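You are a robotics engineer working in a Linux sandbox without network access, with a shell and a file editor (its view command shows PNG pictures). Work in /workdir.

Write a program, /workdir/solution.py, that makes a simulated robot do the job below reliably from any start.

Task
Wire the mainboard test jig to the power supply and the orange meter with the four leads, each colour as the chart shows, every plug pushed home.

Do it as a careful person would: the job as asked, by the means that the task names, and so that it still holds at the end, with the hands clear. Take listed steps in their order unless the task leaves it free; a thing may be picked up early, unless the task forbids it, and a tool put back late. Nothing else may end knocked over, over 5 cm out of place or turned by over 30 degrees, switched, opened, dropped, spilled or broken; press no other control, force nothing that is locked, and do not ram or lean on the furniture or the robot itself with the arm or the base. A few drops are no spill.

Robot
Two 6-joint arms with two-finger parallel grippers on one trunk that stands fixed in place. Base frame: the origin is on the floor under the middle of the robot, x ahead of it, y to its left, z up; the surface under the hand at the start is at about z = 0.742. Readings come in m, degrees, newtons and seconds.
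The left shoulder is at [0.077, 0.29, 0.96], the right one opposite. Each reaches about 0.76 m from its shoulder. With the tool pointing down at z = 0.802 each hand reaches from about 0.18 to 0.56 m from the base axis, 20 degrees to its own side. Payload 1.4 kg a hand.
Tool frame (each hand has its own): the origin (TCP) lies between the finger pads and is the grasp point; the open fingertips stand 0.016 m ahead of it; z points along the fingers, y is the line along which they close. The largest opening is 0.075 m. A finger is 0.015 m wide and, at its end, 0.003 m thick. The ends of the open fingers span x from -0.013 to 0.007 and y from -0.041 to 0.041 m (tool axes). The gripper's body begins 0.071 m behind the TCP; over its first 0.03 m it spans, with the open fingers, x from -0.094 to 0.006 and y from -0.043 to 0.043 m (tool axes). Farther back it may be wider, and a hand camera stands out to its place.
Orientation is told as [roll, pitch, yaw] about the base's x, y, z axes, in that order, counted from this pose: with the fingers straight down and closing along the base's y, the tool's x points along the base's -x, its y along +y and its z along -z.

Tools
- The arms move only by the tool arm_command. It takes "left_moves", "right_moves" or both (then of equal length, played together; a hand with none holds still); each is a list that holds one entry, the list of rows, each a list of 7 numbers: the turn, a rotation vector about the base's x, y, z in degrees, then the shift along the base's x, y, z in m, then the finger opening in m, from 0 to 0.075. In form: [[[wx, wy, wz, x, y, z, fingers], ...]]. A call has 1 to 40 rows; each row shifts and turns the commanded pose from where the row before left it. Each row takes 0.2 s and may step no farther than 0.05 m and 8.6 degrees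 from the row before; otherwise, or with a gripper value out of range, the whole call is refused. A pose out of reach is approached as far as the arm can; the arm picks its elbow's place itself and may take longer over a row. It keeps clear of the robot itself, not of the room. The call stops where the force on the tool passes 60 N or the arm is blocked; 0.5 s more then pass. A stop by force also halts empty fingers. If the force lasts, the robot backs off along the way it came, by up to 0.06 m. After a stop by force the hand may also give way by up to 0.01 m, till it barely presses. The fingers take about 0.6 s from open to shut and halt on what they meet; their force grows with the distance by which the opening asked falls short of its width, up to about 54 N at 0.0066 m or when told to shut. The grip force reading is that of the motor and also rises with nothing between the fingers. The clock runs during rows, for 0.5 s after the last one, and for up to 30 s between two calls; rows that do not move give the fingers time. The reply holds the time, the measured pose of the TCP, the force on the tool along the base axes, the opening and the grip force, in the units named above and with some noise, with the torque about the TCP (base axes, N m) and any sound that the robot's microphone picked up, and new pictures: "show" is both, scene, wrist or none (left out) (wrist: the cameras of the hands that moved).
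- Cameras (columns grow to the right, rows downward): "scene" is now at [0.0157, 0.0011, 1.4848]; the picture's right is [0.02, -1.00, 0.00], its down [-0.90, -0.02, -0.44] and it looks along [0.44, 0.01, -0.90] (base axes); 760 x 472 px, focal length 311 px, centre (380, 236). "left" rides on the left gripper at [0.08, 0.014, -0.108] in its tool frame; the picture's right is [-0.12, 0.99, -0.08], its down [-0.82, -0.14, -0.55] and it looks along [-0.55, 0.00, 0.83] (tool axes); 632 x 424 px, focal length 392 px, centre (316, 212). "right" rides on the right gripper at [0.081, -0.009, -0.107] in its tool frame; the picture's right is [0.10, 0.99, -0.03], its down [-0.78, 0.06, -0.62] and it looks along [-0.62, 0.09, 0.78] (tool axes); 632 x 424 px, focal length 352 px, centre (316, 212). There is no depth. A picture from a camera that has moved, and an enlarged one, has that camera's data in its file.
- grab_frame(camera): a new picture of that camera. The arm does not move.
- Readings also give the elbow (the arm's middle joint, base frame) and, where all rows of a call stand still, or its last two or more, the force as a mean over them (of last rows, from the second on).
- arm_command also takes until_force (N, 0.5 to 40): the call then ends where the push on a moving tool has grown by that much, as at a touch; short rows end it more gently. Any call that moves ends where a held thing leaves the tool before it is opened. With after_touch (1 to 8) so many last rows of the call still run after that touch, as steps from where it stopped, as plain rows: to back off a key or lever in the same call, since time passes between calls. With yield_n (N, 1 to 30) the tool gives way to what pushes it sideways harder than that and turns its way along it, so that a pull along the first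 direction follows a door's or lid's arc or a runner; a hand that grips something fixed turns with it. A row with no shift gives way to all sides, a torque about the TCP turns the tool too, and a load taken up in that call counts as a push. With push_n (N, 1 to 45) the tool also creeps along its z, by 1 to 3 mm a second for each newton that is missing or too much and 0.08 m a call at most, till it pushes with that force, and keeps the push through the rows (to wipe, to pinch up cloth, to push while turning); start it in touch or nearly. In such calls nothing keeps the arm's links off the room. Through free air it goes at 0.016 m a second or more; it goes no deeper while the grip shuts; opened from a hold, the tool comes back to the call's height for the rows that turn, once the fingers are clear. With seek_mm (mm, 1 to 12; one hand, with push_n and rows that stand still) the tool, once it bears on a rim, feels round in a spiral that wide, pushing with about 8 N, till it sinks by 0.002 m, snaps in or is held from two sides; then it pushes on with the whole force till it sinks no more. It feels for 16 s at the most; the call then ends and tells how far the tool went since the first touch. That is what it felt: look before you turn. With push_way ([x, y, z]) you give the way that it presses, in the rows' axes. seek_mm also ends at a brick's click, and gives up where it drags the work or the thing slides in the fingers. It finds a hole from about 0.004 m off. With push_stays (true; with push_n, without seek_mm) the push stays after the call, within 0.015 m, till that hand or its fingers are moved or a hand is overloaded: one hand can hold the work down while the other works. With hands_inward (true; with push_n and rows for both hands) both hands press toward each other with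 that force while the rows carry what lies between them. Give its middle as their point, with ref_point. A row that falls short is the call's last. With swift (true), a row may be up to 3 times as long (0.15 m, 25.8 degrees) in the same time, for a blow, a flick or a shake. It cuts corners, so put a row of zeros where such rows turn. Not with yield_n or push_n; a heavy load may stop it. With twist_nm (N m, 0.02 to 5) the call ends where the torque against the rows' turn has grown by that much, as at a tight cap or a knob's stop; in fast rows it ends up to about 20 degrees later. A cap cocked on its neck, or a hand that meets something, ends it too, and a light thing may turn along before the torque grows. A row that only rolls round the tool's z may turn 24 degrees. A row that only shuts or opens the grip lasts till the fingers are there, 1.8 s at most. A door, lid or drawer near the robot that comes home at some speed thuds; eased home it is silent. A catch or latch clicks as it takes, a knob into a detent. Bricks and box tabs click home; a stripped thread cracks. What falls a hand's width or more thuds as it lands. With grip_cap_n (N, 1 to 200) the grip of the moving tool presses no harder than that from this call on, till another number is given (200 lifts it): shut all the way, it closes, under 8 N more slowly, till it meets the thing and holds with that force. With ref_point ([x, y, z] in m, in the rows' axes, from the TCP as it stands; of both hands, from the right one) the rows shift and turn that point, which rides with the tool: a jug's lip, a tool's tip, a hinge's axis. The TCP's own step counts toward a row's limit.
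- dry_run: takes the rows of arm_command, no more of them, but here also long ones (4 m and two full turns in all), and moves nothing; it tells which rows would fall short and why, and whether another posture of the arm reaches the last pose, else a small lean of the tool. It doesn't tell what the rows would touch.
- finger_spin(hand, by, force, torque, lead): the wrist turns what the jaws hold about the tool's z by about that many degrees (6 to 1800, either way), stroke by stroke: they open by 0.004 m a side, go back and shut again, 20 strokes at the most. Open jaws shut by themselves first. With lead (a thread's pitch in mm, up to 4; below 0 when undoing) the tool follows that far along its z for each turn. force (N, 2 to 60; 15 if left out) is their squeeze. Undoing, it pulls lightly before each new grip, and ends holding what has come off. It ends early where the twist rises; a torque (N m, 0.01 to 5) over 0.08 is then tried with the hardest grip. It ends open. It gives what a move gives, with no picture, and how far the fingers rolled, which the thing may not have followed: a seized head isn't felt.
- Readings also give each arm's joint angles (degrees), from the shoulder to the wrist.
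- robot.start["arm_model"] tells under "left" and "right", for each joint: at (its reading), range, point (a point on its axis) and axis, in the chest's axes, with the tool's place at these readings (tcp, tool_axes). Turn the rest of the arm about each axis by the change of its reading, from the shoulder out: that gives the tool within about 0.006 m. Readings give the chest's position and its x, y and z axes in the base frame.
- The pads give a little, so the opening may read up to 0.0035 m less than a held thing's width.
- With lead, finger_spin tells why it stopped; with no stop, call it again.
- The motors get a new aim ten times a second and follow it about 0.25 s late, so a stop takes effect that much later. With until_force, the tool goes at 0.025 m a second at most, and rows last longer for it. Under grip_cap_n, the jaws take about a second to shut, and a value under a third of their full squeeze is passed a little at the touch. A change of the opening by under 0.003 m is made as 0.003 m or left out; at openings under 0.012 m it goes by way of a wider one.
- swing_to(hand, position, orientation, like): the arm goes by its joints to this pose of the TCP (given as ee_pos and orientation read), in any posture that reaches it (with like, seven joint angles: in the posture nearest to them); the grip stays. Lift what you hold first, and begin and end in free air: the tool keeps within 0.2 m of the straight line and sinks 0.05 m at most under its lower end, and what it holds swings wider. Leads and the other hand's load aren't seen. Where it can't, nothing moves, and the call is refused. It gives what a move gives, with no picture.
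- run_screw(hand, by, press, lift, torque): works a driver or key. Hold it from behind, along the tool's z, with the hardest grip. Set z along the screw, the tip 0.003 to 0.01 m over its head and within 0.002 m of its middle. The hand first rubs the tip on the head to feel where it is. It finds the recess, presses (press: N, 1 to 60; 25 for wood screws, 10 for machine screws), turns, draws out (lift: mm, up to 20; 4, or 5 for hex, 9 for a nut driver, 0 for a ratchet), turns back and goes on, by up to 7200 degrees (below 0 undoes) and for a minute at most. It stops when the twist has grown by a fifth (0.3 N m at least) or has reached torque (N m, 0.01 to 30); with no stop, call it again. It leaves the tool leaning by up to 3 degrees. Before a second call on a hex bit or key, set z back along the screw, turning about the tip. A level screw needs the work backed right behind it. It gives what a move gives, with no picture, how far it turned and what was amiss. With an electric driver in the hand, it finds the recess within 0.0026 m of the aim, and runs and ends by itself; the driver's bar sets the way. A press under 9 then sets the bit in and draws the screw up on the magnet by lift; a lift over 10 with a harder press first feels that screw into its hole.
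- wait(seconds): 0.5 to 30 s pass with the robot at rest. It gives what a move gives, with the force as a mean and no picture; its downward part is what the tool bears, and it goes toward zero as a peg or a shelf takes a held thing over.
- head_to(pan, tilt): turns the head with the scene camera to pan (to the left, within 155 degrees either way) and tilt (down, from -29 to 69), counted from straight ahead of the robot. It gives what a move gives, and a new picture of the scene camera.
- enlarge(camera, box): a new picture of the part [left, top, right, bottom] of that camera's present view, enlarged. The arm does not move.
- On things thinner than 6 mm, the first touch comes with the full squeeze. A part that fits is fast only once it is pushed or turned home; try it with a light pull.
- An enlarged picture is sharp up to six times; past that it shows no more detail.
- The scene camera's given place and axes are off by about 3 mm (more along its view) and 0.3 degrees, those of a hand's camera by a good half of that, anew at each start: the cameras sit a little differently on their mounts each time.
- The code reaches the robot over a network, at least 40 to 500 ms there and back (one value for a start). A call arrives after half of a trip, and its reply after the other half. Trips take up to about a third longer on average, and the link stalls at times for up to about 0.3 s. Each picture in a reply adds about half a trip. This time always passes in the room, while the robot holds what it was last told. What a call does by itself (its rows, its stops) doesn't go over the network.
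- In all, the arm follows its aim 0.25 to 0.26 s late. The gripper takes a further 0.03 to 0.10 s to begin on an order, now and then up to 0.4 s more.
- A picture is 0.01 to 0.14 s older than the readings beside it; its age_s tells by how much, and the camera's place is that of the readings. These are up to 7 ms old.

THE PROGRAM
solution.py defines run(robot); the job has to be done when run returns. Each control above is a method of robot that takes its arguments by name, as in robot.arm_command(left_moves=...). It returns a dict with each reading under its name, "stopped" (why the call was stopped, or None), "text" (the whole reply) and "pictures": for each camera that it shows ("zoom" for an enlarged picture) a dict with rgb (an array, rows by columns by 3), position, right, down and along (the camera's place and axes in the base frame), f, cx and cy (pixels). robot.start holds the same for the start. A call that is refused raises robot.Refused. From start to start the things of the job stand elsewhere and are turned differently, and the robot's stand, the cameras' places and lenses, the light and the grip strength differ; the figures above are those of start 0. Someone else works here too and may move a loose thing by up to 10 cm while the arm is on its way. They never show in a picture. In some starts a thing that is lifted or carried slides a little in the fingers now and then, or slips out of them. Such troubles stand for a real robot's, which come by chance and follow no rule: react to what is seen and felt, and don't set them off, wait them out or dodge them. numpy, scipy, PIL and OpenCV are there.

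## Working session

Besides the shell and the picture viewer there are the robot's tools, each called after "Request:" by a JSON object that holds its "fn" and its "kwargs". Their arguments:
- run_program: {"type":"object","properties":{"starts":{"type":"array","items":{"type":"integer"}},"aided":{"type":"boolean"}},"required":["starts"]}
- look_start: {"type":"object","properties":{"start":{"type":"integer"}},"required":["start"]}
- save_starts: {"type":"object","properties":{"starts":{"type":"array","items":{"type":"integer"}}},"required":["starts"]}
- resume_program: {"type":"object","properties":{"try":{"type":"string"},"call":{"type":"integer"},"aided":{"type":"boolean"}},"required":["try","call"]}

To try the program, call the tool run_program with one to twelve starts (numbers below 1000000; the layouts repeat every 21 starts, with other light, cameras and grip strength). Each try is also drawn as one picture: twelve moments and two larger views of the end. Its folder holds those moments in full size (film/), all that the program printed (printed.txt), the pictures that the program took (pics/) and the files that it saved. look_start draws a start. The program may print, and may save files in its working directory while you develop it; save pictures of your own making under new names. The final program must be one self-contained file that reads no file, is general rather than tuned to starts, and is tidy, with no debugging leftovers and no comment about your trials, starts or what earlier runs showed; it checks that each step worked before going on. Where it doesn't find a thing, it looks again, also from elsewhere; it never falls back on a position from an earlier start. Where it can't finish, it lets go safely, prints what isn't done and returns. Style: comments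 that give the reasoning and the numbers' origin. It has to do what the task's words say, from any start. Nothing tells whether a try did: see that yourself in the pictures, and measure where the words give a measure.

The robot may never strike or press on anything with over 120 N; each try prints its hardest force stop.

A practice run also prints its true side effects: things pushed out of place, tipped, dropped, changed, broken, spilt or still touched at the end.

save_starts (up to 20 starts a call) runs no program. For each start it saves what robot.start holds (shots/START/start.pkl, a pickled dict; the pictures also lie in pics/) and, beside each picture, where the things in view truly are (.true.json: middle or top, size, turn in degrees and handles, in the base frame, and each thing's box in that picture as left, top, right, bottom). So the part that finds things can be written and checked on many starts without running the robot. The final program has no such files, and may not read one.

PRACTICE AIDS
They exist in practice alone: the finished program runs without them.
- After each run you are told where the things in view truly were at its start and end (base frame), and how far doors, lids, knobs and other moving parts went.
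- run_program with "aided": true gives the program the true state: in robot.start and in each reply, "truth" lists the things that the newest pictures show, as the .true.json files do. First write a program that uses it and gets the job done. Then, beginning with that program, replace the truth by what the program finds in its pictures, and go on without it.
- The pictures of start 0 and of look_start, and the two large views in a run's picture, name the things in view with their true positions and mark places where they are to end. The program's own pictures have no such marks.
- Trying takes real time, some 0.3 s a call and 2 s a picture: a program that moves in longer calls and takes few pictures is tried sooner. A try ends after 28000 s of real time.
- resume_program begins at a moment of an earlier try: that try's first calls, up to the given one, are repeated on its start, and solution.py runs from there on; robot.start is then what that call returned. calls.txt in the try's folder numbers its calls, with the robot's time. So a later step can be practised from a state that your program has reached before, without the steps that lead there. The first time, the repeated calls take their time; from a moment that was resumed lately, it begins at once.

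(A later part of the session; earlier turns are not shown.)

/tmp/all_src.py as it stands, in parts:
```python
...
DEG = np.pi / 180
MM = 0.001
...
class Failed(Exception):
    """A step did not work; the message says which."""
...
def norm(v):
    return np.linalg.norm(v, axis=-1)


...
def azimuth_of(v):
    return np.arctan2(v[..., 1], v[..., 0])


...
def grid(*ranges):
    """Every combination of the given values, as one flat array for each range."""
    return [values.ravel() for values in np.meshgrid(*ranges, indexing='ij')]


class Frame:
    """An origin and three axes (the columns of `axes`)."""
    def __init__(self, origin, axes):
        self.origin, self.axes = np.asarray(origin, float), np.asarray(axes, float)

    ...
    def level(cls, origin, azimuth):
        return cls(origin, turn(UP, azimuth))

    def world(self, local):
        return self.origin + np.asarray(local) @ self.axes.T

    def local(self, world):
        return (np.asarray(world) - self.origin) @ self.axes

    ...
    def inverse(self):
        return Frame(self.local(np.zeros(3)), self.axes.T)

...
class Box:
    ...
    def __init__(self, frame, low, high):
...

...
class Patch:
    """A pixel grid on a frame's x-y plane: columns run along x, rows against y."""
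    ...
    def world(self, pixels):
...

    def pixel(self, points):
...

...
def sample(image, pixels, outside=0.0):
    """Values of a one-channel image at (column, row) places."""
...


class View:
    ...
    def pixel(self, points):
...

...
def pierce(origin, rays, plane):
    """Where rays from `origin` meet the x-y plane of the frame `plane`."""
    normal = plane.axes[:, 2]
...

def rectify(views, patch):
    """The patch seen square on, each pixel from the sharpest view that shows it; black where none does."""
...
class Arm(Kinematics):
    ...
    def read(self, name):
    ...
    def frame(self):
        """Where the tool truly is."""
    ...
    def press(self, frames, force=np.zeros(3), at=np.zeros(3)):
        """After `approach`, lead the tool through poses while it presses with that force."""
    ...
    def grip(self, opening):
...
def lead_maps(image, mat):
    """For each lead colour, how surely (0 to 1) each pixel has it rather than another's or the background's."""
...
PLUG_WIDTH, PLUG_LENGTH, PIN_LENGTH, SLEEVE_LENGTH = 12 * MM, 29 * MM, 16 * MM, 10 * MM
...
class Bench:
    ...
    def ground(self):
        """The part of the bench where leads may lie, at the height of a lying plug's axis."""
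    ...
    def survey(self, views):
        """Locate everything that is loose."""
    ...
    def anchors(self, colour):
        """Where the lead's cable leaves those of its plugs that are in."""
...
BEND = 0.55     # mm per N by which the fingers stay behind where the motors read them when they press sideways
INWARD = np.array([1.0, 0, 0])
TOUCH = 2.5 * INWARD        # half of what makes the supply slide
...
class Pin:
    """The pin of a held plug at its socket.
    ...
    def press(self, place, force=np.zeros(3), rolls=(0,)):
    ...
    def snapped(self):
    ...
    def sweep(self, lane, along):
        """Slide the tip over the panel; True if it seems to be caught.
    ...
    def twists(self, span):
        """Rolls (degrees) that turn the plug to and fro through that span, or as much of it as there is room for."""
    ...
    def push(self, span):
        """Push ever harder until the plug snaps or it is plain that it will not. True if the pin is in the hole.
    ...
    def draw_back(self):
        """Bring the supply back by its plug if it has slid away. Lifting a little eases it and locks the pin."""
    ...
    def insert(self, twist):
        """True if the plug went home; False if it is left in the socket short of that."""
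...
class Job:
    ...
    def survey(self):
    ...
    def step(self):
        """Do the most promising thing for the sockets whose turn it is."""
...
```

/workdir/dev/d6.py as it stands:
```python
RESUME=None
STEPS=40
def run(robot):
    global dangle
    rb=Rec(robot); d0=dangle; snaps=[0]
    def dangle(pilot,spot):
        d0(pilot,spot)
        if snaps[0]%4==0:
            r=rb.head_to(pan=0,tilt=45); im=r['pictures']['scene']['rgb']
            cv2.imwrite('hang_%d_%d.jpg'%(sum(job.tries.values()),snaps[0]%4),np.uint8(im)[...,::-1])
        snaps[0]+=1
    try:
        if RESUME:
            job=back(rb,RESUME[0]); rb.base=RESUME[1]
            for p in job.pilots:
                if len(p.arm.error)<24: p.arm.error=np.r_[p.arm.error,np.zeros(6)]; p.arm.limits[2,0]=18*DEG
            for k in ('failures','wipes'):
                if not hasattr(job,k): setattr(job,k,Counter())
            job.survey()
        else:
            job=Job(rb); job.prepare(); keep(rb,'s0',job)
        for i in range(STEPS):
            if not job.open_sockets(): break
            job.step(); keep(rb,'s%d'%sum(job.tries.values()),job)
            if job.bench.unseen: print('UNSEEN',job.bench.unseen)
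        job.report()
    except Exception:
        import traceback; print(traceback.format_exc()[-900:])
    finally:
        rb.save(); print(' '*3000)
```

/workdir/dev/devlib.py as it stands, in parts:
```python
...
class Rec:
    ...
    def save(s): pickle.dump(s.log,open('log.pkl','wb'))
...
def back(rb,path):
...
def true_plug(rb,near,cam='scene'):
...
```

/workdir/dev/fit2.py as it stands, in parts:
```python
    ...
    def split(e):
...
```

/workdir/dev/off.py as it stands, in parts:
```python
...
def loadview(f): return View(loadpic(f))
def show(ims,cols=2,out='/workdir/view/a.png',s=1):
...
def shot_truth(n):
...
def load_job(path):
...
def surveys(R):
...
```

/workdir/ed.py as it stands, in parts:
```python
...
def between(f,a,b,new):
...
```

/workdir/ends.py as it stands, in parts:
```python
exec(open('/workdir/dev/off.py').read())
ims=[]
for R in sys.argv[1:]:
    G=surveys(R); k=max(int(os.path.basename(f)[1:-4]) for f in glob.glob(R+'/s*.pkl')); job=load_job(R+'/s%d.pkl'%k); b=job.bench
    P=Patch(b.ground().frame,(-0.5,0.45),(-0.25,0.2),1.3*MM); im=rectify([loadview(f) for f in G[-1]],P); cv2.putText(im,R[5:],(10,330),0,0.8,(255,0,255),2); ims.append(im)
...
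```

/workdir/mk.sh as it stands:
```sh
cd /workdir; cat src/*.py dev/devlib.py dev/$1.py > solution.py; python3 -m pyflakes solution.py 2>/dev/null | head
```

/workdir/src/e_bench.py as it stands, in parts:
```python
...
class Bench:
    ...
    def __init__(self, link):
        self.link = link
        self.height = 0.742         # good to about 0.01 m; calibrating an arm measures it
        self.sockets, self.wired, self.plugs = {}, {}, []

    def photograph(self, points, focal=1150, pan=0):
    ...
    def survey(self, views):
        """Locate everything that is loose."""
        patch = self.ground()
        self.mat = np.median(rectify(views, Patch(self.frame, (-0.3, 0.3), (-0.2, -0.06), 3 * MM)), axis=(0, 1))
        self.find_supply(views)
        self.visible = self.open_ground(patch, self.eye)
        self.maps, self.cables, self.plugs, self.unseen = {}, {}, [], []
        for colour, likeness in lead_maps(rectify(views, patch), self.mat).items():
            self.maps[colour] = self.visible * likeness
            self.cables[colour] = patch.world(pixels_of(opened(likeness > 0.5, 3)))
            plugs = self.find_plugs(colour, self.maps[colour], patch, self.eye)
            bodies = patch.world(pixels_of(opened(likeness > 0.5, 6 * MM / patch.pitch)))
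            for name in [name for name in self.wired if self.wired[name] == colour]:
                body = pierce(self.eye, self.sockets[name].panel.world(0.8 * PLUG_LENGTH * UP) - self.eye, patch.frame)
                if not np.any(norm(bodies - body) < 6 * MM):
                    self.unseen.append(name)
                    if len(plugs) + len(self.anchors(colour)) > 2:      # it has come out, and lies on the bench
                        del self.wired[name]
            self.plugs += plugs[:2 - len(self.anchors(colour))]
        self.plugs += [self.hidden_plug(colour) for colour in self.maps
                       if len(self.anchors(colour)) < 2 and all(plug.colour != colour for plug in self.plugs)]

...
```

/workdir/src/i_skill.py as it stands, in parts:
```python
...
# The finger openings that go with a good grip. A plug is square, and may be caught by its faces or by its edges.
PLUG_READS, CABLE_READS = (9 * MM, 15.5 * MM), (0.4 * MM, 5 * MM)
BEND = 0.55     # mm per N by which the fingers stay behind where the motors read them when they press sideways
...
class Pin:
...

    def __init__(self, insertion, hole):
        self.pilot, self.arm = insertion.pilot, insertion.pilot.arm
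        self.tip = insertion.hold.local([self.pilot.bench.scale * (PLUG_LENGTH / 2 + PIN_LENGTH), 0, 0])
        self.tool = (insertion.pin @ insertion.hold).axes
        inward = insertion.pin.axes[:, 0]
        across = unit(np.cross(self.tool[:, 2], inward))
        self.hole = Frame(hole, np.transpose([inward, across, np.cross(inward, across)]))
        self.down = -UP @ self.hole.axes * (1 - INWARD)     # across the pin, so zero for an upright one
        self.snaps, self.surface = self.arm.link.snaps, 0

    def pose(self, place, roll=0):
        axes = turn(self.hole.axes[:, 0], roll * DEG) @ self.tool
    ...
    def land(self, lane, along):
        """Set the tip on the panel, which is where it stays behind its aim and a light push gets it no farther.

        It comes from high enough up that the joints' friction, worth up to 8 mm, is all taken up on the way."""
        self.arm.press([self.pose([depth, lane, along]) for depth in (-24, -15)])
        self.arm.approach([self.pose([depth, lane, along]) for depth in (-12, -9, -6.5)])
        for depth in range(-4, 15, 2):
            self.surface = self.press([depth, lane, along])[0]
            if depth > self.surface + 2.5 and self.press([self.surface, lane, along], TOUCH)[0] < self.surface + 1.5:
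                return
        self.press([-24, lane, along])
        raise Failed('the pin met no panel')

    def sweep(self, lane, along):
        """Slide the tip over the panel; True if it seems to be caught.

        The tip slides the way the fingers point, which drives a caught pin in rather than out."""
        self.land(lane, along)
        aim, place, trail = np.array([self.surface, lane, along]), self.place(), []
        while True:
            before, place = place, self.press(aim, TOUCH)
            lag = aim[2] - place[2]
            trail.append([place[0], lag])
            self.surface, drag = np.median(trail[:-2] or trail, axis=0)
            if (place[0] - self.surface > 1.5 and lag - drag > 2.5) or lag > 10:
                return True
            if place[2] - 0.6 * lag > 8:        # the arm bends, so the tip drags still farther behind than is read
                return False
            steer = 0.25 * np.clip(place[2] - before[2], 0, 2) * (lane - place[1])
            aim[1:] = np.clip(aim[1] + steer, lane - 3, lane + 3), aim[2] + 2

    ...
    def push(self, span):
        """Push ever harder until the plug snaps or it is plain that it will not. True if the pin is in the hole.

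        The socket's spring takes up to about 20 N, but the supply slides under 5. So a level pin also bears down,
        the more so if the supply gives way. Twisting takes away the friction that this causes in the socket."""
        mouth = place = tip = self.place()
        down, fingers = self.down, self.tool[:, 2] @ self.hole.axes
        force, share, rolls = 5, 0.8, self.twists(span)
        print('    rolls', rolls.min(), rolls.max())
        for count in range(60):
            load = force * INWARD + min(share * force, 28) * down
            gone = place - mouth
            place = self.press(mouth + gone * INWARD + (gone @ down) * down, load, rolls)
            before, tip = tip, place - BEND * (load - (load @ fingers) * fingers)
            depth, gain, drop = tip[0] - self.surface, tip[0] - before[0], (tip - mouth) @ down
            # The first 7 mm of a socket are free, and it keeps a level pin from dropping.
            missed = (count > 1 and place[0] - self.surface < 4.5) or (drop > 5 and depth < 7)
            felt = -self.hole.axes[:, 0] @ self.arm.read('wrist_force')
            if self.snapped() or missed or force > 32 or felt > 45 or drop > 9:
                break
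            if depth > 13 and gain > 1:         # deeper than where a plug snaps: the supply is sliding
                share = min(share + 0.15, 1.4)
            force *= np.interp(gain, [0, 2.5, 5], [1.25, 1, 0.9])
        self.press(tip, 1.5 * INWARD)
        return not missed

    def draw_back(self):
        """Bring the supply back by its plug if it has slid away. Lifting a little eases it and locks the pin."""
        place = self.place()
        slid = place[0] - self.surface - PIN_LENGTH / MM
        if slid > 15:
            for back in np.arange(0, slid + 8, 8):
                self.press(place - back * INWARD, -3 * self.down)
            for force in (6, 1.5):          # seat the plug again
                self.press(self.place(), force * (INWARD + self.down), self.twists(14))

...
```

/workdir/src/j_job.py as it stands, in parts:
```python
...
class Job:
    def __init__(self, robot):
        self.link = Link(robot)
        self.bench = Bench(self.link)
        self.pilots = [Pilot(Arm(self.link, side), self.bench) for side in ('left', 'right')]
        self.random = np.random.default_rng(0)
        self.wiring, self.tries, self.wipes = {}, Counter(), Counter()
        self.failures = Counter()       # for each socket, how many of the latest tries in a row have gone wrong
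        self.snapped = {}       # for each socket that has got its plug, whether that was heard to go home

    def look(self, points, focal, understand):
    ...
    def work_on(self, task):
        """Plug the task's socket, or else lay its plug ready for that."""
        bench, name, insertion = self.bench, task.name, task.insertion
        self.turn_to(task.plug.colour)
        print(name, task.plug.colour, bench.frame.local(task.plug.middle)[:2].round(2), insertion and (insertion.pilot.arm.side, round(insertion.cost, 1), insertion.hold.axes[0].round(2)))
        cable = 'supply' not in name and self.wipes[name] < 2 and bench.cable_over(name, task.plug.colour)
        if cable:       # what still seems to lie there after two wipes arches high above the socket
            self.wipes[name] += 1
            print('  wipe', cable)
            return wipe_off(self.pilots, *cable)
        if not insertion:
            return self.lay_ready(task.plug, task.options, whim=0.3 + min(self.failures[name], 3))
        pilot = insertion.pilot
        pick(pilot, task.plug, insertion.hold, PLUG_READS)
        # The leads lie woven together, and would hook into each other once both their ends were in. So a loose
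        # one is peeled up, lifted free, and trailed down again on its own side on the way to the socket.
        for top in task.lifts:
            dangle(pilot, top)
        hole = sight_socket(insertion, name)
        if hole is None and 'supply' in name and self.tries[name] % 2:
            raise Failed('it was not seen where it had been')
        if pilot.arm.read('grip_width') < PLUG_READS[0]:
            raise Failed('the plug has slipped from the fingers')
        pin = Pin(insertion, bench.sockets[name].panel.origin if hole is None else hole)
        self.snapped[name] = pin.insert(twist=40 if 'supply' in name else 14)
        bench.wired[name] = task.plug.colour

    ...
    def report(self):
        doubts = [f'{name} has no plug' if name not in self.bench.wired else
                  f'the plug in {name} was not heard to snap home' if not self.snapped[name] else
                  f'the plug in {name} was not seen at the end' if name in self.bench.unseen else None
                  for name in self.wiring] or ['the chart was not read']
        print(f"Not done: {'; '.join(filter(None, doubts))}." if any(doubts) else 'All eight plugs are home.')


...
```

View /workdir/view/a.png

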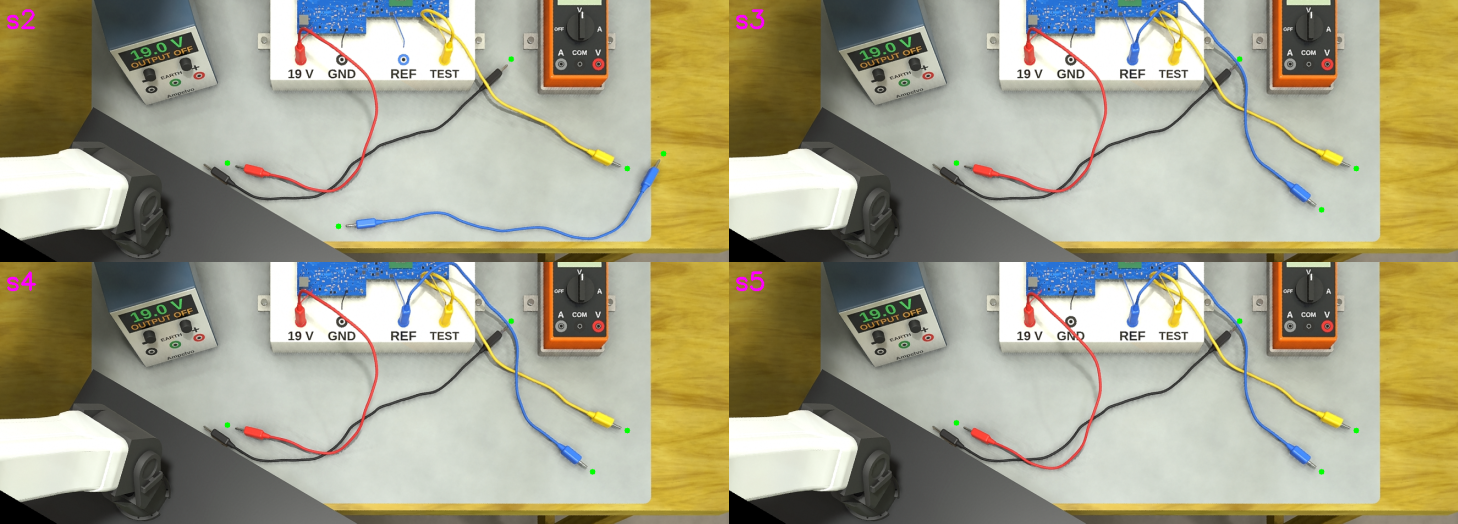

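```bash
cd /workdir && cat ends.py; cat > t18.py <<'EOF'
exec(open('/workdir/dev/off.py').read())
out=[]
for R in [r for r in sys.argv[1:] if os.path.exists(r+'/s0.pkl')]:
    G=surveys(R); n=len(glob.glob(R+'/s*.pkl')); G=G[-n:]
    for k in (4,n-1):
        b=load_job(R+'/s%d.pkl'%k).bench; P=b.ground(); im=rectify([loadview(f) for f in G[k]],P); M=lead_maps(im,b.mat)
        for name,c in b.wired.items():
            body=b.sockets[name].panel.world(np.transpose(grid([-3,0,3],[-3,0,3],range(8,27,2)))*MM)
            px=P.pixel(pierce(b.eye,body-b.eye,P.frame)); own=sample(M[c],px)>0.5; other=np.any([sample(M[o],px)>0.5 for o in M if o not in (c,'black')],axis=0)
            x,y=np.int32(px.mean(0)); crop=im.copy()
            crop=cv2.resize(crop[y-35:y+35,x-35:x+35],None,fx=2,fy=2); cv2.polylines(crop,[cv2.convexHull(np.int32((px-[x-35,y-35])*2+0.5))],True,(0,255,0))
            s=own.mean(); cv2.putText(crop,'%s %s %.2f'%(R[-2:],name[-3:],s),(2,12),0,0.45,(255,0,255),1); out.append((s,crop))
out.sort(key=lambda o:o[0]); print(np.percentile([o[0] for o in out],[0,2,5,10,25,50])); show([o[1] for o in out[:30]],10)
EOF
python3 t18.py runs/051_start* runs/053_start*
```

```text
exec(open('/workdir/dev/off.py').read())
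ims=[]
for R in sys.argv[1:]:
    G=surveys(R); k=max(int(os.path.basename(f)[1:-4]) for f in glob.glob(R+'/s*.pkl')); job=load_job(R+'/s%d.pkl'%k); b=job.bench
    P=Patch(b.ground().frame,(-0.5,0.45),(-0.25,0.2),1.3*MM); im=rectify([loadview(f) for f in G[-1]],P); cv2.putText(im,R[5:],(10,330),0,0.8,(255,0,255),2); ims.append(im)
    c=[0,0.07,0]; print(R,'supply moved',norm(b.supply.world(c)-job.supply_at_first.world(c)).round(3),round(azimuth_of(b.supply.axes[:,0]@job.supply_at_first.axes)/DEG))
show(ims,2)
[0.4444 0.6329 0.8044 0.9444 1.     1.    ]
```

View /workdir/view/a.png

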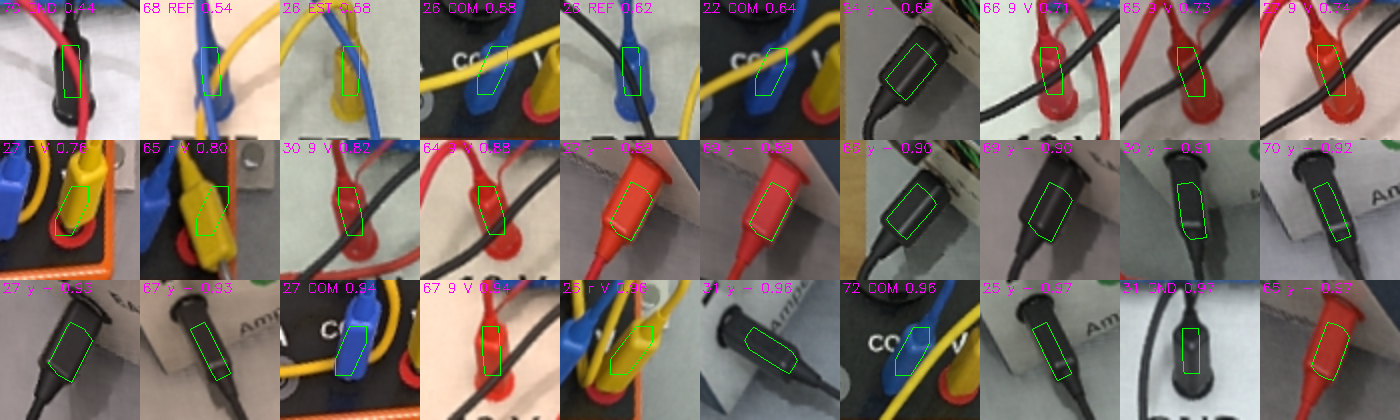

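```bash
cd /workdir && cat > t19.py <<'EOF'
exec(open('/workdir/dev/off.py').read())
ims=[]
for a in sys.argv[1:]:
    R,k,c=a.split(':'); k=int(k); G=surveys(R); n=len(glob.glob(R+'/s*.pkl')); G=G[-n:]; b=load_job(R+'/s%d.pkl'%k).bench
    for p in b.plugs:
        if p.colour==c:
            P=Patch(Frame(p.middle,b.frame.axes),(-0.07,0.07),(-0.07,0.07),0.4*MM); im=rectify([loadview(f) for f in G[k]],P)
            cv2.polylines(im,[np.int32(P.pixel(Frame.level(p.middle,p.azimuth).world(np.array([[-14.5,-6,0],[14.5,-6,0],[30,0,0],[14.5,6,0],[-14.5,6,0]])*MM)))],True,(0,255,0)); ims.append(im)
show(ims,min(4,len(ims)))
EOF
python3 t19.py runs/053_start65:10:yellow runs/053_start86:11:yellow; grep -n "thud" -B12 runs/053_start64/printed.txt | cut -c1-160 | tail -8; sed -n '637,668p' runs/053_start65/calls.txt | cut -c1-100 | head -3
```

```text
84-   task jig REF [ 0.24 -0.05] 304 covered 0.3 crowd 0 3.2
85-   task jig TEST [-0.11 -0.19] 125 covered 0.6 crowd 24 4.3
86-   task jig TEST [ 0.32 -0.18] 247 covered 0.4 crowd 0 2.5
87-jig TEST yellow [ 0.32 -0.18] ('right', 0.0, array([0.87, 0.  , 0.48]))
88-  touch -4 [-0.6 -0.8  0.3] [-0.6, -0.2, 5.7]
89-  grip 0.0103 [-3.5 -0.7  0.9] [2.7, 3.5, 3.0]
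90-  dangle [ 0.05 -0.14  0.72] [-0. -0.  0.] [-0.04  0.03 -0.01] [ 53.  14.  23.  42.   9. -95.] 0.19
91:  [237] heard thud stopped None
637 1157.2 s arm_command
638 1158.4 s arm_command
639 1159.5 s arm_command
```

View /workdir/view/a.png

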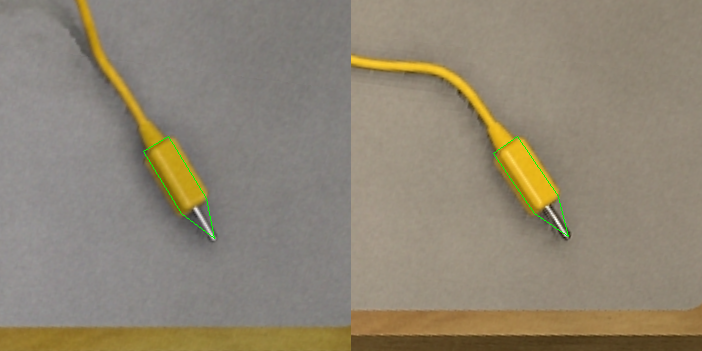

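```bash
cd /workdir && cat > e2.py <<'EOF'
import sys; sys.path.insert(0,'/workdir'); from ed import *
sub('i_skill','(9 * MM, 15.5 * MM)','(9 * MM, 17.5 * MM)')
sub('i_skill','''    def __init__(self, insertion, hole):
        self.pilot, self.arm = insertion.pilot, insertion.pilot.arm
''','''    def __init__(self, insertion, hole, leeway):
        self.pilot, self.arm = insertion.pilot, insertion.pilot.arm
''')
sub('i_skill','''        self.snaps, self.surface = self.arm.link.snaps, 0
''','''        self.snaps, self.surface = self.arm.link.snaps, 0
        self.expected = (-leeway, 12)       # where the panel may be met; the arm bends, which makes it seem deeper
''')
between('i_skill','''            if depth > self.surface + 2.5 and''','''    def sweep(''','''            if depth > self.surface + 2.5 and self.press([self.surface, lane, along], TOUCH)[0] < self.surface + 1.5:
                break
        if not self.expected[0] < self.surface < min(self.expected[1], depth - 2.5):
            self.press([-24, lane, along])
            raise Failed('the pin did not meet the panel where it should, so the plug or the panel has shifted')
        self.expected = (self.surface - 4, self.surface + 4)

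''')
between('i_skill','''        mouth = place = tip = self.place()''','''    def draw_back(''','''        mouth = place = tip = self.place()
        down, fingers = self.down, self.tool[:, 2] @ self.hole.axes
        force, weight, missed, rolls = 5, 0, False, self.twists(span)
        print('    rolls', rolls.min(), rolls.max())
        for count in range(60):
            load = force * INWARD + min(0.8 * force + weight, 28) * down
            gone = place - mouth
            try:
                place = self.press(mouth + gone * INWARD + (gone @ down) * down, load, rolls)
            except Failed as trouble:
                print(f'Easing off: {trouble}.')
                break
            before, tip = tip, place - BEND * (load - (load @ fingers) * fingers)
            depth, gain, drop = tip[0] - self.surface, tip[0] - before[0], (tip - mouth) @ down
            # The first 7 mm of a socket are free, and it keeps a level pin from dropping.
            missed = (count > 1 and place[0] - self.surface < 4.5) or (drop > 5 and depth < 7)
            slipping = drop > 9 or (depth > PIN_LENGTH / MM + 3 and norm(down) < 0.5)
            felt = -self.hole.axes[:, 0] @ self.arm.read('wrist_force')
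            if self.snapped() or missed or slipping or force > 32 or felt > 45:
                break
            weight += 4 * (depth > 13 and gain > 1)         # deeper than where a plug snaps: the supply is sliding
            force = max(5, force * np.interp(gain, [0, 2.5, 5], [1.25, 1, 0.9]))
        self.press(tip, 1.5 * INWARD)
        return not missed

''')
sub('i_skill','''        place = self.place()
        self.arm.grip(self.arm.read('grip_width') + 8 * MM)
        self.tip =''','''        place = self.place()
        if norm(self.down) < 0.5:       # an upright plug that has not snapped is 12 mm deep at most
            place[0] = min(place[0], self.surface + 12)
        self.arm.grip(self.arm.read('grip_width') + 8 * MM)
        self.tip =''')
sub('j_job','''        pin = Pin(insertion, bench.sockets[name].panel.origin if hole is None else hole)
        self.snapped[name] = pin.insert(''','''        pin = Pin(insertion, bench.sockets[name].panel.origin if hole is None else hole, 5 + self.tries[name] / 3)
        bench.snapped[name] = pin.insert(''')
sub('j_job','''        self.snapped = {}       # for each socket that has got its plug, whether that was heard to go home
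''','')
sub('j_job',"if not self.snapped[name] else","if not self.bench.snapped[name] else")
sub('e_bench','''        self.sockets, self.wired, self.plugs = {}, {}, []
''','''        self.sockets, self.plugs = {}, []
        self.wired, self.snapped = {}, {}       # by socket: its plug's colour, and whether that was heard to go home
''')
between('e_bench','''            bodies = patch.world(''','''            self.plugs += plugs[:2''','''            for name in [name for name in self.wired if self.wired[name] == colour]:
                core = self.sockets[name].panel.world(np.transpose(grid([-3, 0, 3], [-3, 0, 3], range(10, 29, 2))) * MM)
                shown = np.mean(sample(likeness, patch.pixel(pierce(self.eye, core - self.eye, patch.frame))) > 0.5)
                # Cables may hide over half of a plug, but one that did not snap has to show clearly that it stands.
                if shown < (0.3 if self.snapped[name] else 0.85):
                    self.unseen.append(name)
                    if not self.snapped[name] or len(plugs) + len(self.anchors(colour)) > 2:
                        del self.wired[name]
''')
EOF
python3 e2.py && python3 - <<'EOF'
s=open('/workdir/dev/d6.py').read()
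s=s.replace("RESUME=None","RESUME=('/workdir/runs/053_start72/s4.pkl',345)").replace('STEPS=40','STEPS=1')
s=s.replace("            job.survey()\n","            if not hasattr(job.bench,'snapped'): job.bench.snapped=job.snapped\n")
open('/workdir/dev/d6.py','w').write(s)
EOF
bash mk.sh d6
```

```text
(no output)
```

Request:
{"fn": "resume_program", "kwargs": {"try": "053_start72", "call": 345}}

```text
start 72: the program ran to its end; ended at 841 s after 88 calls; force stops 0; side effects: none; picture: runs/054_start72/film.png
truly, at the start (base frame, m): red patch lead middle [0.444, 0.022, 0.742]; red banana plug middle [0.469, 0.252, 0.745], turned -15.0 degrees; red banana plug middle [0.381, -0.178, 0.745], turned -74.0 degrees; yellow patch lead middle [0.379, -0.215, 0.742]; yellow banana plug middle [0.401, 0.019, 0.745], turned -5.0 degrees; yellow banana plug middle [0.36, -0.45, 0.745], turned -5.0 degrees; black patch lead middle [0.327, 0.059, 0.743]; black banana plug middle [0.396, 0.271, 0.745], turned -30.0 degrees; black banana plug middle [0.339, -0.169, 0.745], turned 0.0 degrees; blue patch lead middle [0.292, -0.138, 0.742]; blue banana plug middle [0.347, 0.068, 0.745], turned 14.0 degrees; blue banana plug middle [0.259, -0.359, 0.745], turned -18.0 degrees; orange meter middle [0.461, -0.387, 0.757], turned -104.0 degrees; small power supply middle [0.592, 0.193, 0.8], turned -97.0 degrees
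truly, at the end (base frame, m): red patch lead middle [0.506, 0.054, 0.775]; red banana plug middle [0.515, -0.001, 0.775], turned 64.0 degrees; red banana plug middle [0.439, 0.239, 0.745], turned 51.0 degrees; yellow patch lead middle [0.324, -0.237, 0.777]; yellow banana plug middle [0.467, -0.189, 0.774], turned 28.0 degrees; yellow banana plug middle [0.253, -0.406, 0.745], turned -145.0 degrees; black patch lead middle [0.461, 0.065, 0.764]; black banana plug middle [0.502, -0.055, 0.774], turned 58.0 degrees; black banana plug middle [0.521, 0.227, 0.77], turned 81.0 degrees; blue patch lead middle [0.354, -0.206, 0.787]; blue banana plug middle [0.481, -0.136, 0.774], turned 29.0 degrees; blue banana plug middle [0.311, -0.387, 0.745], turned -158.0 degrees; door lever middle [0.277, 0.626, 1.02], turned to -0.0 degrees (shut 0.0, open 40.0)
truly, parts that move: door lever turns from 0 (shut) to 40 (open) degrees: -0 at the start, -0 to -0 on the way, -0 at the end
```

```bash
cd /workdir; R=$(ls -d runs/*_start72 | tail -1); echo $R; grep -v "^ *$\|task\|dangle" $R/printed.txt | sed 's/    press //; s/  */ /g; s/\[ /[/g; s/\. / /g; s/\.\]/]/g; s/ \]/]/g' | cut -c1-100 | awk -v n=3 '{printf "%s%s", $0, (NR%n?" || ":"\n")}'; python3 ends.py $R
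```

```text
runs/054_start72
supply - black [-0.29 -0.17] ('right', 0.7, array([-0.64, 0 , 0.77])) ||  touch -4 [-1.2 -0.2 -0.8] [-6.5, -7.6, 5.4] ||  grip 0.0102 [0.4 1.3 -0] [1.7, 1.6, 0.9]
 ring plain 0.81 [0.1 1.1 0.1] [-0 1.1 0.1] || [-4 0 -10] 0 0 [-4 0.1 -10.2] [-3 3 -5] || [-2 0 -10] 0 0 [-2.4 0.1 -9.9] [-2 3 -3]
[0 0 -10] 0 0 [-0 -0.3 -9.9] [-3 2 -5] || [2 0 -10] 0 0 [1.5 -0.2 -10.7] [-3 2 -5] || [4 0 -10] 0 0 [3 -1.1 -10.4] [-3 3 -5]
[6 0 -10] 0 0 [4.8 -0.5 -9.9] [-4 3 -5] || [8 0 -10] 0 0 [5.2 -0.7 -9.3] [-5 3 -7] || [5.2 0 -10] 2.5 0 [6 -1.4 -10.4] [0 -3 5]
[5.2 0 -10] 2.5 0 [5.9 -1.1 -10.2] [0 -2 3] || [5.2 0.1 -8] 2.5 0 [5.9 -0.4 -9.2] [-6 3 -7] || [5.2 0.2 -6] 2.5 0 [6 -0.6 -8.2] [-7 3 -8]
[5.2 0.3 -4] 2.5 0 [6 -0.7 -6.4] [-8 4 -8] || [5.2 0.6 -2] 2.5 0 [6.2 -0 -2.9] [-5 2 -6] || [5.2 0.6 0] 2.5 0 [8.1 1.9 -2.1] [-4 2 -4]
[5.2 0.2 2] 2.5 0 [9.1 1.8 -1.8] [-4 -2 -3] ||  rolls -10.0 30.0 || [9.1 1.8 -1.8] 5 4 [12.6 3.4 -1.8] [-2 -5 2]
[12.6 2.6 -1] 5 4 [16.4 3.5 -2.1] [-3 -6 1] || [16.4 2.4 -1.1] 5 4 [18.9 2.7 -1] [-3 -6 0] || [18.9 2.6 -0.9] 5 4 [20.3 2.6 -0.6] [-7 -4 -3]
[20.3 2.8 -0.7] 5.6 8.4 [21.4 5.7 1.2] [-10 -5 -12] || [21.4 5.1 1.7] 5.9 12.8 [23.1 9.6 4] [-14 -9 -20] || [23.1 8.5 5.1] 5.9 16.8 [27.5 10.3 9.9] [-0 -13 -7]
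[27.5 11.8 8.5] 5.3 20.3 [30 19.8 15.5] [-7 -13 -22] || [32.8 12 12.2] 1.5 0 [35 -1.6 6.2] [-4 -5 -7] || [35 -1.6 6.2] 0 0 [34.9 -2.6 7] [1 0 2]
 rolls -10.0 30.0 || [35 -4.4 6.1] 5 4 [41 -1.3 5.1] [1 -6 2] || [41 -3.4 7.2] 5 8 [46.1 1.7 6.9] [-3 -8 -4]
[46.1 -1.1 9.6] 5 12 [52.7 5.9 9] [-8 -9 -15] || [52.7 2 12.8] 5 16 [59.4 9.9 14] [-5 -15 -17] || [61.4 3.8 11.6] 1.5 0 [66 -4.1 6.4] [-3 -2 -3]
[66 -4.1 6.4] 0 0 [67.5 -5.8 5] [-3 3 -3] ||  rolls -10.0 30.0 || [67.1 -5.9 5.2] 5 4 [72.7 2.9 0.6] [-10 -1 -12]
[72.7 -4 7.2] 5 8 [79.5 5.9 2.7] [-9 -6 -16] || [79.5 -1.5 9.8] 5 12 [84.3 10.5 4.5] [-8 -10 -18] || [84.3 1.7 13.1] 5 16 [86 12.6 8.8] [-9 -14 -22]
[88 6.5 6.5] 1.5 0 [90.1 -4.1 0.3] [1 0 -1] || [90.1 -4.1 0.3] -0 3 [83.9 -4.4 -2.9] [1 2 3] || [82.1 -4.1 0.3] -0 3 [83.2 -3.7 -2.4] [-1 5 -3]
[74.1 -4.1 0.3] -0 3 [79.8 -2.8 -3.2] [5 1 4] || [66.1 -4.1 0.3] -0 3 [72.2 1.1 -2.5] [7 0 7] || [58.1 -4.1 0.3] -0 3 [62.5 0.3 -1.3] [6 -1 8]
[50.1 -4.1 0.3] -0 3 [53.3 -0.5 0.4] [7 -1 9] || [42.1 -4.1 0.3] -0 3 [44.4 -0.8 0.3] [10 -2 12] || [34.1 -4.1 0.3] -0 3 [37.4 -0.1 -0] [8 -1 9]
[26.1 -4.1 0.3] -0 3 [29.4 -0 0] [7 0 9] || [18.1 -4.1 0.3] -0 3 [21.2 0.2 0.1] [5 2 6] || [21.2 0.2 0.1] 6 6 [26.6 8.6 -0.2] [-2 -7 -4]
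[26.6 8.6 -0.2] 1.5 1.5 [26.2 6.7 -0.2] [-4 -4 -6] || KEPT s5 at call 433 t 0 cpu 8 || Not done: the plug in supply - was not heard to snap home; supply + has no plug; meter COM has no pl
runs/054_start72 supply moved 0.012 -4
```

```bash
cd /workdir && cat dev/d11.py; ls runs/054_start72/film; python3 - <<'EOF'
exec(open('/workdir/dev/off.py').read())
fs=sorted(glob.glob('runs/054_start72/film/*.png'))
show([cv2.imread(f)[...,::-1] for f in (fs[5],fs[7])],2)
t=shot_truth(0); print([x for x in t if 'plug' in x['name']][0]); print([x for x in t if 'supply' in x['name']][0])
EOF
```

```text
RESUME=('/workdir/runs/048_start29/s15.pkl',595)
def run(robot):
    rb=Rec(robot)
    try:
        job=back(rb,RESUME[0]); rb.base=RESUME[1]
        b=job.bench; p0=Pin.press; n=[0]
        def press(pin,*a,**k):
            r=p0(pin,*a,**k); n[0]+=1
            if n[0]%3==1:
                g=rb.grab_frame(camera=pin.arm.side); t=true_plug(rb,pin.arm.frame().origin); s=[x for x in g['truth'] if 'meter' in x['name']]
                if n[0]==1: print(s); print(t); print(pin.hole.origin,pin.hole.axes, b.sockets['meter COM'].panel.origin)
                print('TRUE',(pin.hole.local(t['centre'])*1e3).round(1),'yaw',t['yaw'],'tilt',t.get('tilt'),[(x['centre'],x.get('tilt')) for x in s])
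            if n[0] in (7,14):
                b.photograph([pin.hole.origin],1860,-15)
            if n[0]>21: raise KeyError
            return r
        Pin.press=press
        job.step()
    except Exception:
        import traceback; print(traceback.format_exc()[-300:])
    finally:
        rb.save(); print(' '*3000)
00_0s.png
01_31s.png
02_72s.png
03_105s.png
04_138s.png
05_184s.png
06_283s.png
07_366s.png
08_457s.png
09_569s.png
10_785s.png
11_841s.png
{'name': 'red banana plug', 'centre': [0.37, 0.329, 0.748], 'size': [0.012, 0.012, 0.045], 'yaw': -29.0, 'tilt': 90, 'foot_top_z': [0.742, 0.754], 'box': [251, 230, 267, 241]}
{'name': 'small power supply', 'centre': [0.447, 0.247, 0.806], 'size': [0.113, 0.15, 0.126], 'yaw': -87.0, 'tilt': 0, 'foot_top_z': [0.743, 0.869], 'box': [253, 160, 315, 232]}
```

View /workdir/view/a.png

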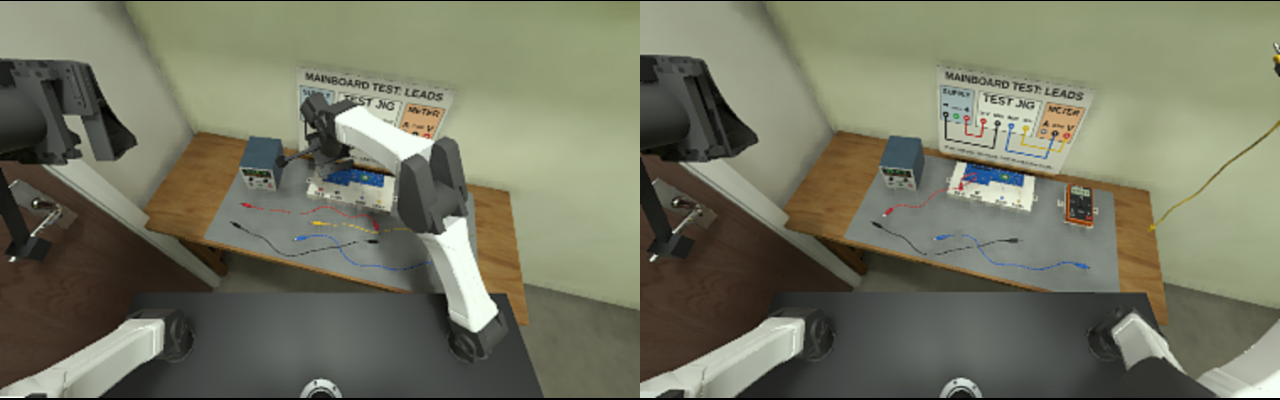

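```bash
cd /workdir && cat > dev/d12.py <<'EOF'
RESUME=('/workdir/runs/053_start72/s4.pkl',345)
def run(robot):
    rb=Rec(robot)
    try:
        job=back(rb,RESUME[0]); rb.base=RESUME[1]
        if not hasattr(job.bench,'snapped'): job.bench.snapped=job.snapped
        b=job.bench; p0=Pin.press; n=[0]; t0=Pin.twists
        def tell(pin):
            g=rb.grab_frame(camera=pin.arm.side); t=true_plug(rb,pin.arm.frame().origin); s=[x for x in g['truth'] if 'supply' in x['name']][0]
            S=Frame.level(s['centre'],s['yaw']*DEG); h=pin.arm.frame()@pin.pilot.hold.inverse(); ax=h.axes[:,0]@S.axes
            print('TRUE plug',(S.local(t['centre'])*1e3).round(),'yaw',(t['yaw']-s['yaw']+90)%180-90,'tilt',t['tilt'],'hand',(S.local(h.world([0.008,0,0]))*1e3).round(),round(azimuth_of(ax)/DEG-90),round(np.arcsin(ax[2])/DEG),'sup',s['centre'],s['yaw'],s['tilt'])
        def twists(pin,span):
            print('q',np.degrees(pin.arm.q).round(),'bias',np.degrees(pin.arm.bias).round(1)); tell(pin); n[0]+=1; return t0(pin,span)
        def press(pin,*a,**k):
            r=p0(pin,*a,**k)
            if n[0]: n[0]+=1; tell(pin)
            if n[0]>14: raise KeyError
            return r
        Pin.press=press; Pin.twists=twists
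        job.step()
    except Exception:
        import traceback; print(traceback.format_exc()[-100:])
    finally:
        rb.save(); print(' '*3000)
EOF
bash mk.sh d12; cat > last.sh <<'EOF'
R=$(ls -d runs/* | tail -1); echo $R; awk '/^q /{f=1} f' $R/printed.txt | grep -v "^ *$\|task\|dangle" | sed 's/    press //; s/  */ /g; s/\[ /[/g; s/\. / /g; s/\.\]/]/g; s/ \]/]/g' | awk '{printf "%s%s", $0, (/^TRUE/?"\n":" || ")}'
EOF
```

```text
(no output)
```

Request:
{"fn": "resume_program", "kwargs": {"try": "053_start72", "call": 345, "aided": true}}

```text
start 72: the program ran to its end; ended at 791 s after 71 calls; force stops 0; side effects: rig black lead b is still touched; picture: runs/055_start72/film.png
truly, at the start (base frame, m): red patch lead middle [0.444, 0.022, 0.742]; red banana plug middle [0.469, 0.252, 0.745], turned -15.0 degrees; red banana plug middle [0.381, -0.178, 0.745], turned -74.0 degrees; yellow patch lead middle [0.379, -0.215, 0.742]; yellow banana plug middle [0.401, 0.019, 0.745], turned -5.0 degrees; yellow banana plug middle [0.36, -0.45, 0.745], turned -5.0 degrees; black patch lead middle [0.327, 0.059, 0.743]; black banana plug middle [0.396, 0.271, 0.745], turned -30.0 degrees; black banana plug middle [0.339, -0.169, 0.745], turned 0.0 degrees; blue patch lead middle [0.292, -0.138, 0.742]; blue banana plug middle [0.347, 0.068, 0.745], turned 14.0 degrees; blue banana plug middle [0.259, -0.359, 0.745], turned -18.0 degrees; orange meter middle [0.461, -0.387, 0.757], turned -104.0 degrees; small power supply middle [0.592, 0.193, 0.8], turned -97.0 degrees
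truly, at the end (base frame, m): red patch lead middle [0.509, 0.055, 0.773]; red banana plug middle [0.515, -0.001, 0.775], turned 64.0 degrees; red banana plug middle [0.437, 0.24, 0.745], turned 57.0 degrees; yellow patch lead middle [0.324, -0.237, 0.777]; yellow banana plug middle [0.467, -0.189, 0.774], turned 28.0 degrees; yellow banana plug middle [0.253, -0.406, 0.745], turned -145.0 degrees; black patch lead middle [0.49, 0.08, 0.767]; black banana plug middle [0.502, -0.055, 0.774], turned 59.0 degrees; black banana plug middle [0.58, 0.24, 0.769], turned 70.0 degrees; blue patch lead middle [0.354, -0.206, 0.787]; blue banana plug middle [0.481, -0.136, 0.774], turned 29.0 degrees; blue banana plug middle [0.311, -0.387, 0.745], turned -158.0 degrees; small power supply middle [0.646, 0.19, 0.8], turned -103.0 degrees; door lever middle [0.277, 0.626, 1.02], turned to -0.0 degrees (shut 0.0, open 40.0)
truly, parts that move: door lever turns from 0 (shut) to 40 (open) degrees: -0 at the start, -0 to -0 on the way, -0 at the end
```

```bash
cd /workdir; bash last.sh
```

```text
runs/055_start72
q [54 76 40 8 29 65] bias [-0.1 0 0.1 0.1 -0.6 -0.8] || TRUE plug [-33 -80 -29] yaw 0.0 tilt 90 hand [-29 -76 -29] 0 1 sup [0.593, 0.193, 0.8] -98.0 0
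 rolls -10.0 30.0 || [10.5 1.1 -0.5] 5 4 [16.1 2.3 -1.4] [1 -5 4] || TRUE plug [-34 -75 -29] yaw 1.0 tilt 90 hand [-27 -70 -29] 0 1 sup [0.593, 0.193, 0.8] -98.0 0
[16.1 1.2 -0.4] 5 4 [19.6 1.8 -0.4] [-2 -5 1] || TRUE plug [-33 -74 -29] yaw 2.0 tilt 90 hand [-26 -68 -29] 1 0 sup [0.594, 0.194, 0.8] -99.0 0
[19.6 1.5 -0.1] 5 4 [22 1.6 0.4] [-8 -3 -5] || TRUE plug [-34 -74 -29] yaw 2.0 tilt 90 hand [-27 -68 -30] 2 0 sup [0.596, 0.194, 0.8] -99.0 0
[22 1.8 0.2] 5 8 [25.2 3.3 2.3] [0 -10 3] || TRUE plug [-32 -75 -29] yaw 3.0 tilt 90 hand [-24 -69 -32] 2 0 sup [0.6, 0.195, 0.8] -100.0 0
[25.2 3.6 2] 5 12 [30.7 6.5 4.2] [-3 -10 -7] || TRUE plug [-33 -74 -29] yaw 1.0 tilt 91 hand [-24 -70 -36] 1 1 sup [0.607, 0.194, 0.8] -99.0 0
[30.7 6.1 4.6] 5 16 [36.2 10.3 8.8] [-1 -12 -10] || TRUE plug [-33 -75 -30] yaw 0.0 tilt 92 hand [-22 -72 -42] 2 1 sup [0.614, 0.194, 0.8] -100.0 0
[36.2 10.2 8.9] 5 20 [39.8 19.8 15.1] [-5 -15 -20] || TRUE plug [-33 -75 -30] yaw -4.0 tilt 93 hand [-20 -74 -53] 2 0 sup [0.62, 0.193, 0.8] -100.0 0
[42.6 12.1 11.9] 1.5 0 [45.9 -0.8 5.6] [-9 2 -10] || TRUE plug [-33 -75 -30] yaw -3.0 tilt 93 hand [-29 -69 -32] 2 1 sup [0.621, 0.193, 0.8] -100.0 0
[45.9 -0.8 5.6] 0 0 [46.5 -1.3 5.9] [-0 2 -2] || TRUE plug [-33 -75 -29] yaw 0.0 tilt 91 hand [-29 -72 -32] 3 0 sup [0.621, 0.193, 0.8] -100.0 0
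q [51 83 26 12 25 64] bias [-0.1 0 0.1 0.1 -0.6 -0.8] || TRUE plug [-33 -76 -30] yaw 0.0 tilt 92 hand [-30 -72 -30] 3 0 sup [0.621, 0.193, 0.8] -100.0 0
 rolls -10.0 30.0 || [46.6 -3.9 5.6] 5 4 [54.3 1.9 2.1] [-3 -5 -5] || TRUE plug [-33 -76 -30] yaw -2.0 tilt 93 hand [-24 -67 -31] 2 1 sup [0.624, 0.192, 0.8] -101.0 0
[54.3 -2.9 6.6] 5 8 [61.6 4.4 4.3] [-7 -7 -11] || TRUE plug [-33 -77 -30] yaw -3.0 tilt 93 hand [-23 -67 -35] 2 1 sup [0.631, 0.192, 0.8] -101.0 0
[61.6 -0.5 9.1] 5 12 [68 9.5 6.7] [-10 -11 -19] || TRUE plug [-33 -76 -30] yaw -3.0 tilt 94 hand [-21 -67 -40] 3 0 sup [0.637, 0.19, 0.8] -102.0 0
[68 3.1 12.8] 5 16 [79.9 14.4 13.7] [-10 -14 -23] || TRUE plug [-34 -76 -31] yaw -7.0 tilt 97 hand [-21 -64 -48] 3 1 sup [0.646, 0.19, 0.8] -103.0 0
ion.py", line 1832, in press ||  if n[0]>14: raise KeyError ||  ^^^^^^^^^^^^^^ || KeyError || 
```

```bash
cd /workdir && python3 - <<'EOF'
s=open('/workdir/dev/d12.py').read()
s=s.replace("        Pin.press=press;","""        def push(self,span):
            mouth=place=self.place(); down=self.down
            for force,D,span in PLAN:
                gone=place-mouth; rolls=t0(self,span) if span else (0,)
                if not n[0]: self.twists(14)
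                place=self.press(mouth+gone*INWARD+(gone@down)*down,force*INWARD+D*down,rolls)
                if self.snapped(): break
            raise KeyError
        Pin.push=push
        Pin.press=press;""").replace('n[0]>14','n[0]>40')
s="PLAN=[(5,4,0),(6,5,0),(7,6,0),(8,7,0),(9,8,0),(10,9,0),(11,10,0),(11,10,0),(9,10,8),(9,10,8),(9,10,14),(9,10,14),(11,12,14),(11,12,14),(13,15,14),(13,15,14)]\n"+s
open('/workdir/dev/d13.py','w').write(s)
EOF
bash mk.sh d13
```

```text
(no output)
```

Request:
{"fn": "resume_program", "kwargs": {"try": "053_start72", "call": 345, "aided": true}}

```text
start 72: the program ran to its end; ended at 772 s after 75 calls; force stops 0; side effects: rig black lead b is still touched; picture: runs/056_start72/film.png
truly, at the start (base frame, m): red patch lead middle [0.444, 0.022, 0.742]; red banana plug middle [0.469, 0.252, 0.745], turned -15.0 degrees; red banana plug middle [0.381, -0.178, 0.745], turned -74.0 degrees; yellow patch lead middle [0.379, -0.215, 0.742]; yellow banana plug middle [0.401, 0.019, 0.745], turned -5.0 degrees; yellow banana plug middle [0.36, -0.45, 0.745], turned -5.0 degrees; black patch lead middle [0.327, 0.059, 0.743]; black banana plug middle [0.396, 0.271, 0.745], turned -30.0 degrees; black banana plug middle [0.339, -0.169, 0.745], turned 0.0 degrees; blue patch lead middle [0.292, -0.138, 0.742]; blue banana plug middle [0.347, 0.068, 0.745], turned 14.0 degrees; blue banana plug middle [0.259, -0.359, 0.745], turned -18.0 degrees; orange meter middle [0.461, -0.387, 0.757], turned -104.0 degrees; small power supply middle [0.592, 0.193, 0.8], turned -97.0 degrees
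truly, at the end (base frame, m): red patch lead middle [0.508, 0.055, 0.773]; yellow patch lead middle [0.324, -0.237, 0.777]; yellow banana plug middle [0.467, -0.189, 0.774], turned 28.0 degrees; yellow banana plug middle [0.253, -0.406, 0.745], turned -145.0 degrees; black patch lead middle [0.496, 0.072, 0.767]; black banana plug middle [0.502, -0.055, 0.774], turned 59.0 degrees; black banana plug middle [0.601, 0.226, 0.77], turned 76.0 degrees; blue patch lead middle [0.354, -0.206, 0.787]; blue banana plug middle [0.311, -0.387, 0.745], turned -158.0 degrees; small power supply middle [0.666, 0.177, 0.8], turned -103.0 degrees; door lever middle [0.277, 0.626, 1.02], turned to -0.0 degrees (shut 0.0, open 40.0)
truly, parts that move: door lever turns from 0 (shut) to 40 (open) degrees: -0 at the start, -0 to -0 on the way, -0 at the end
```

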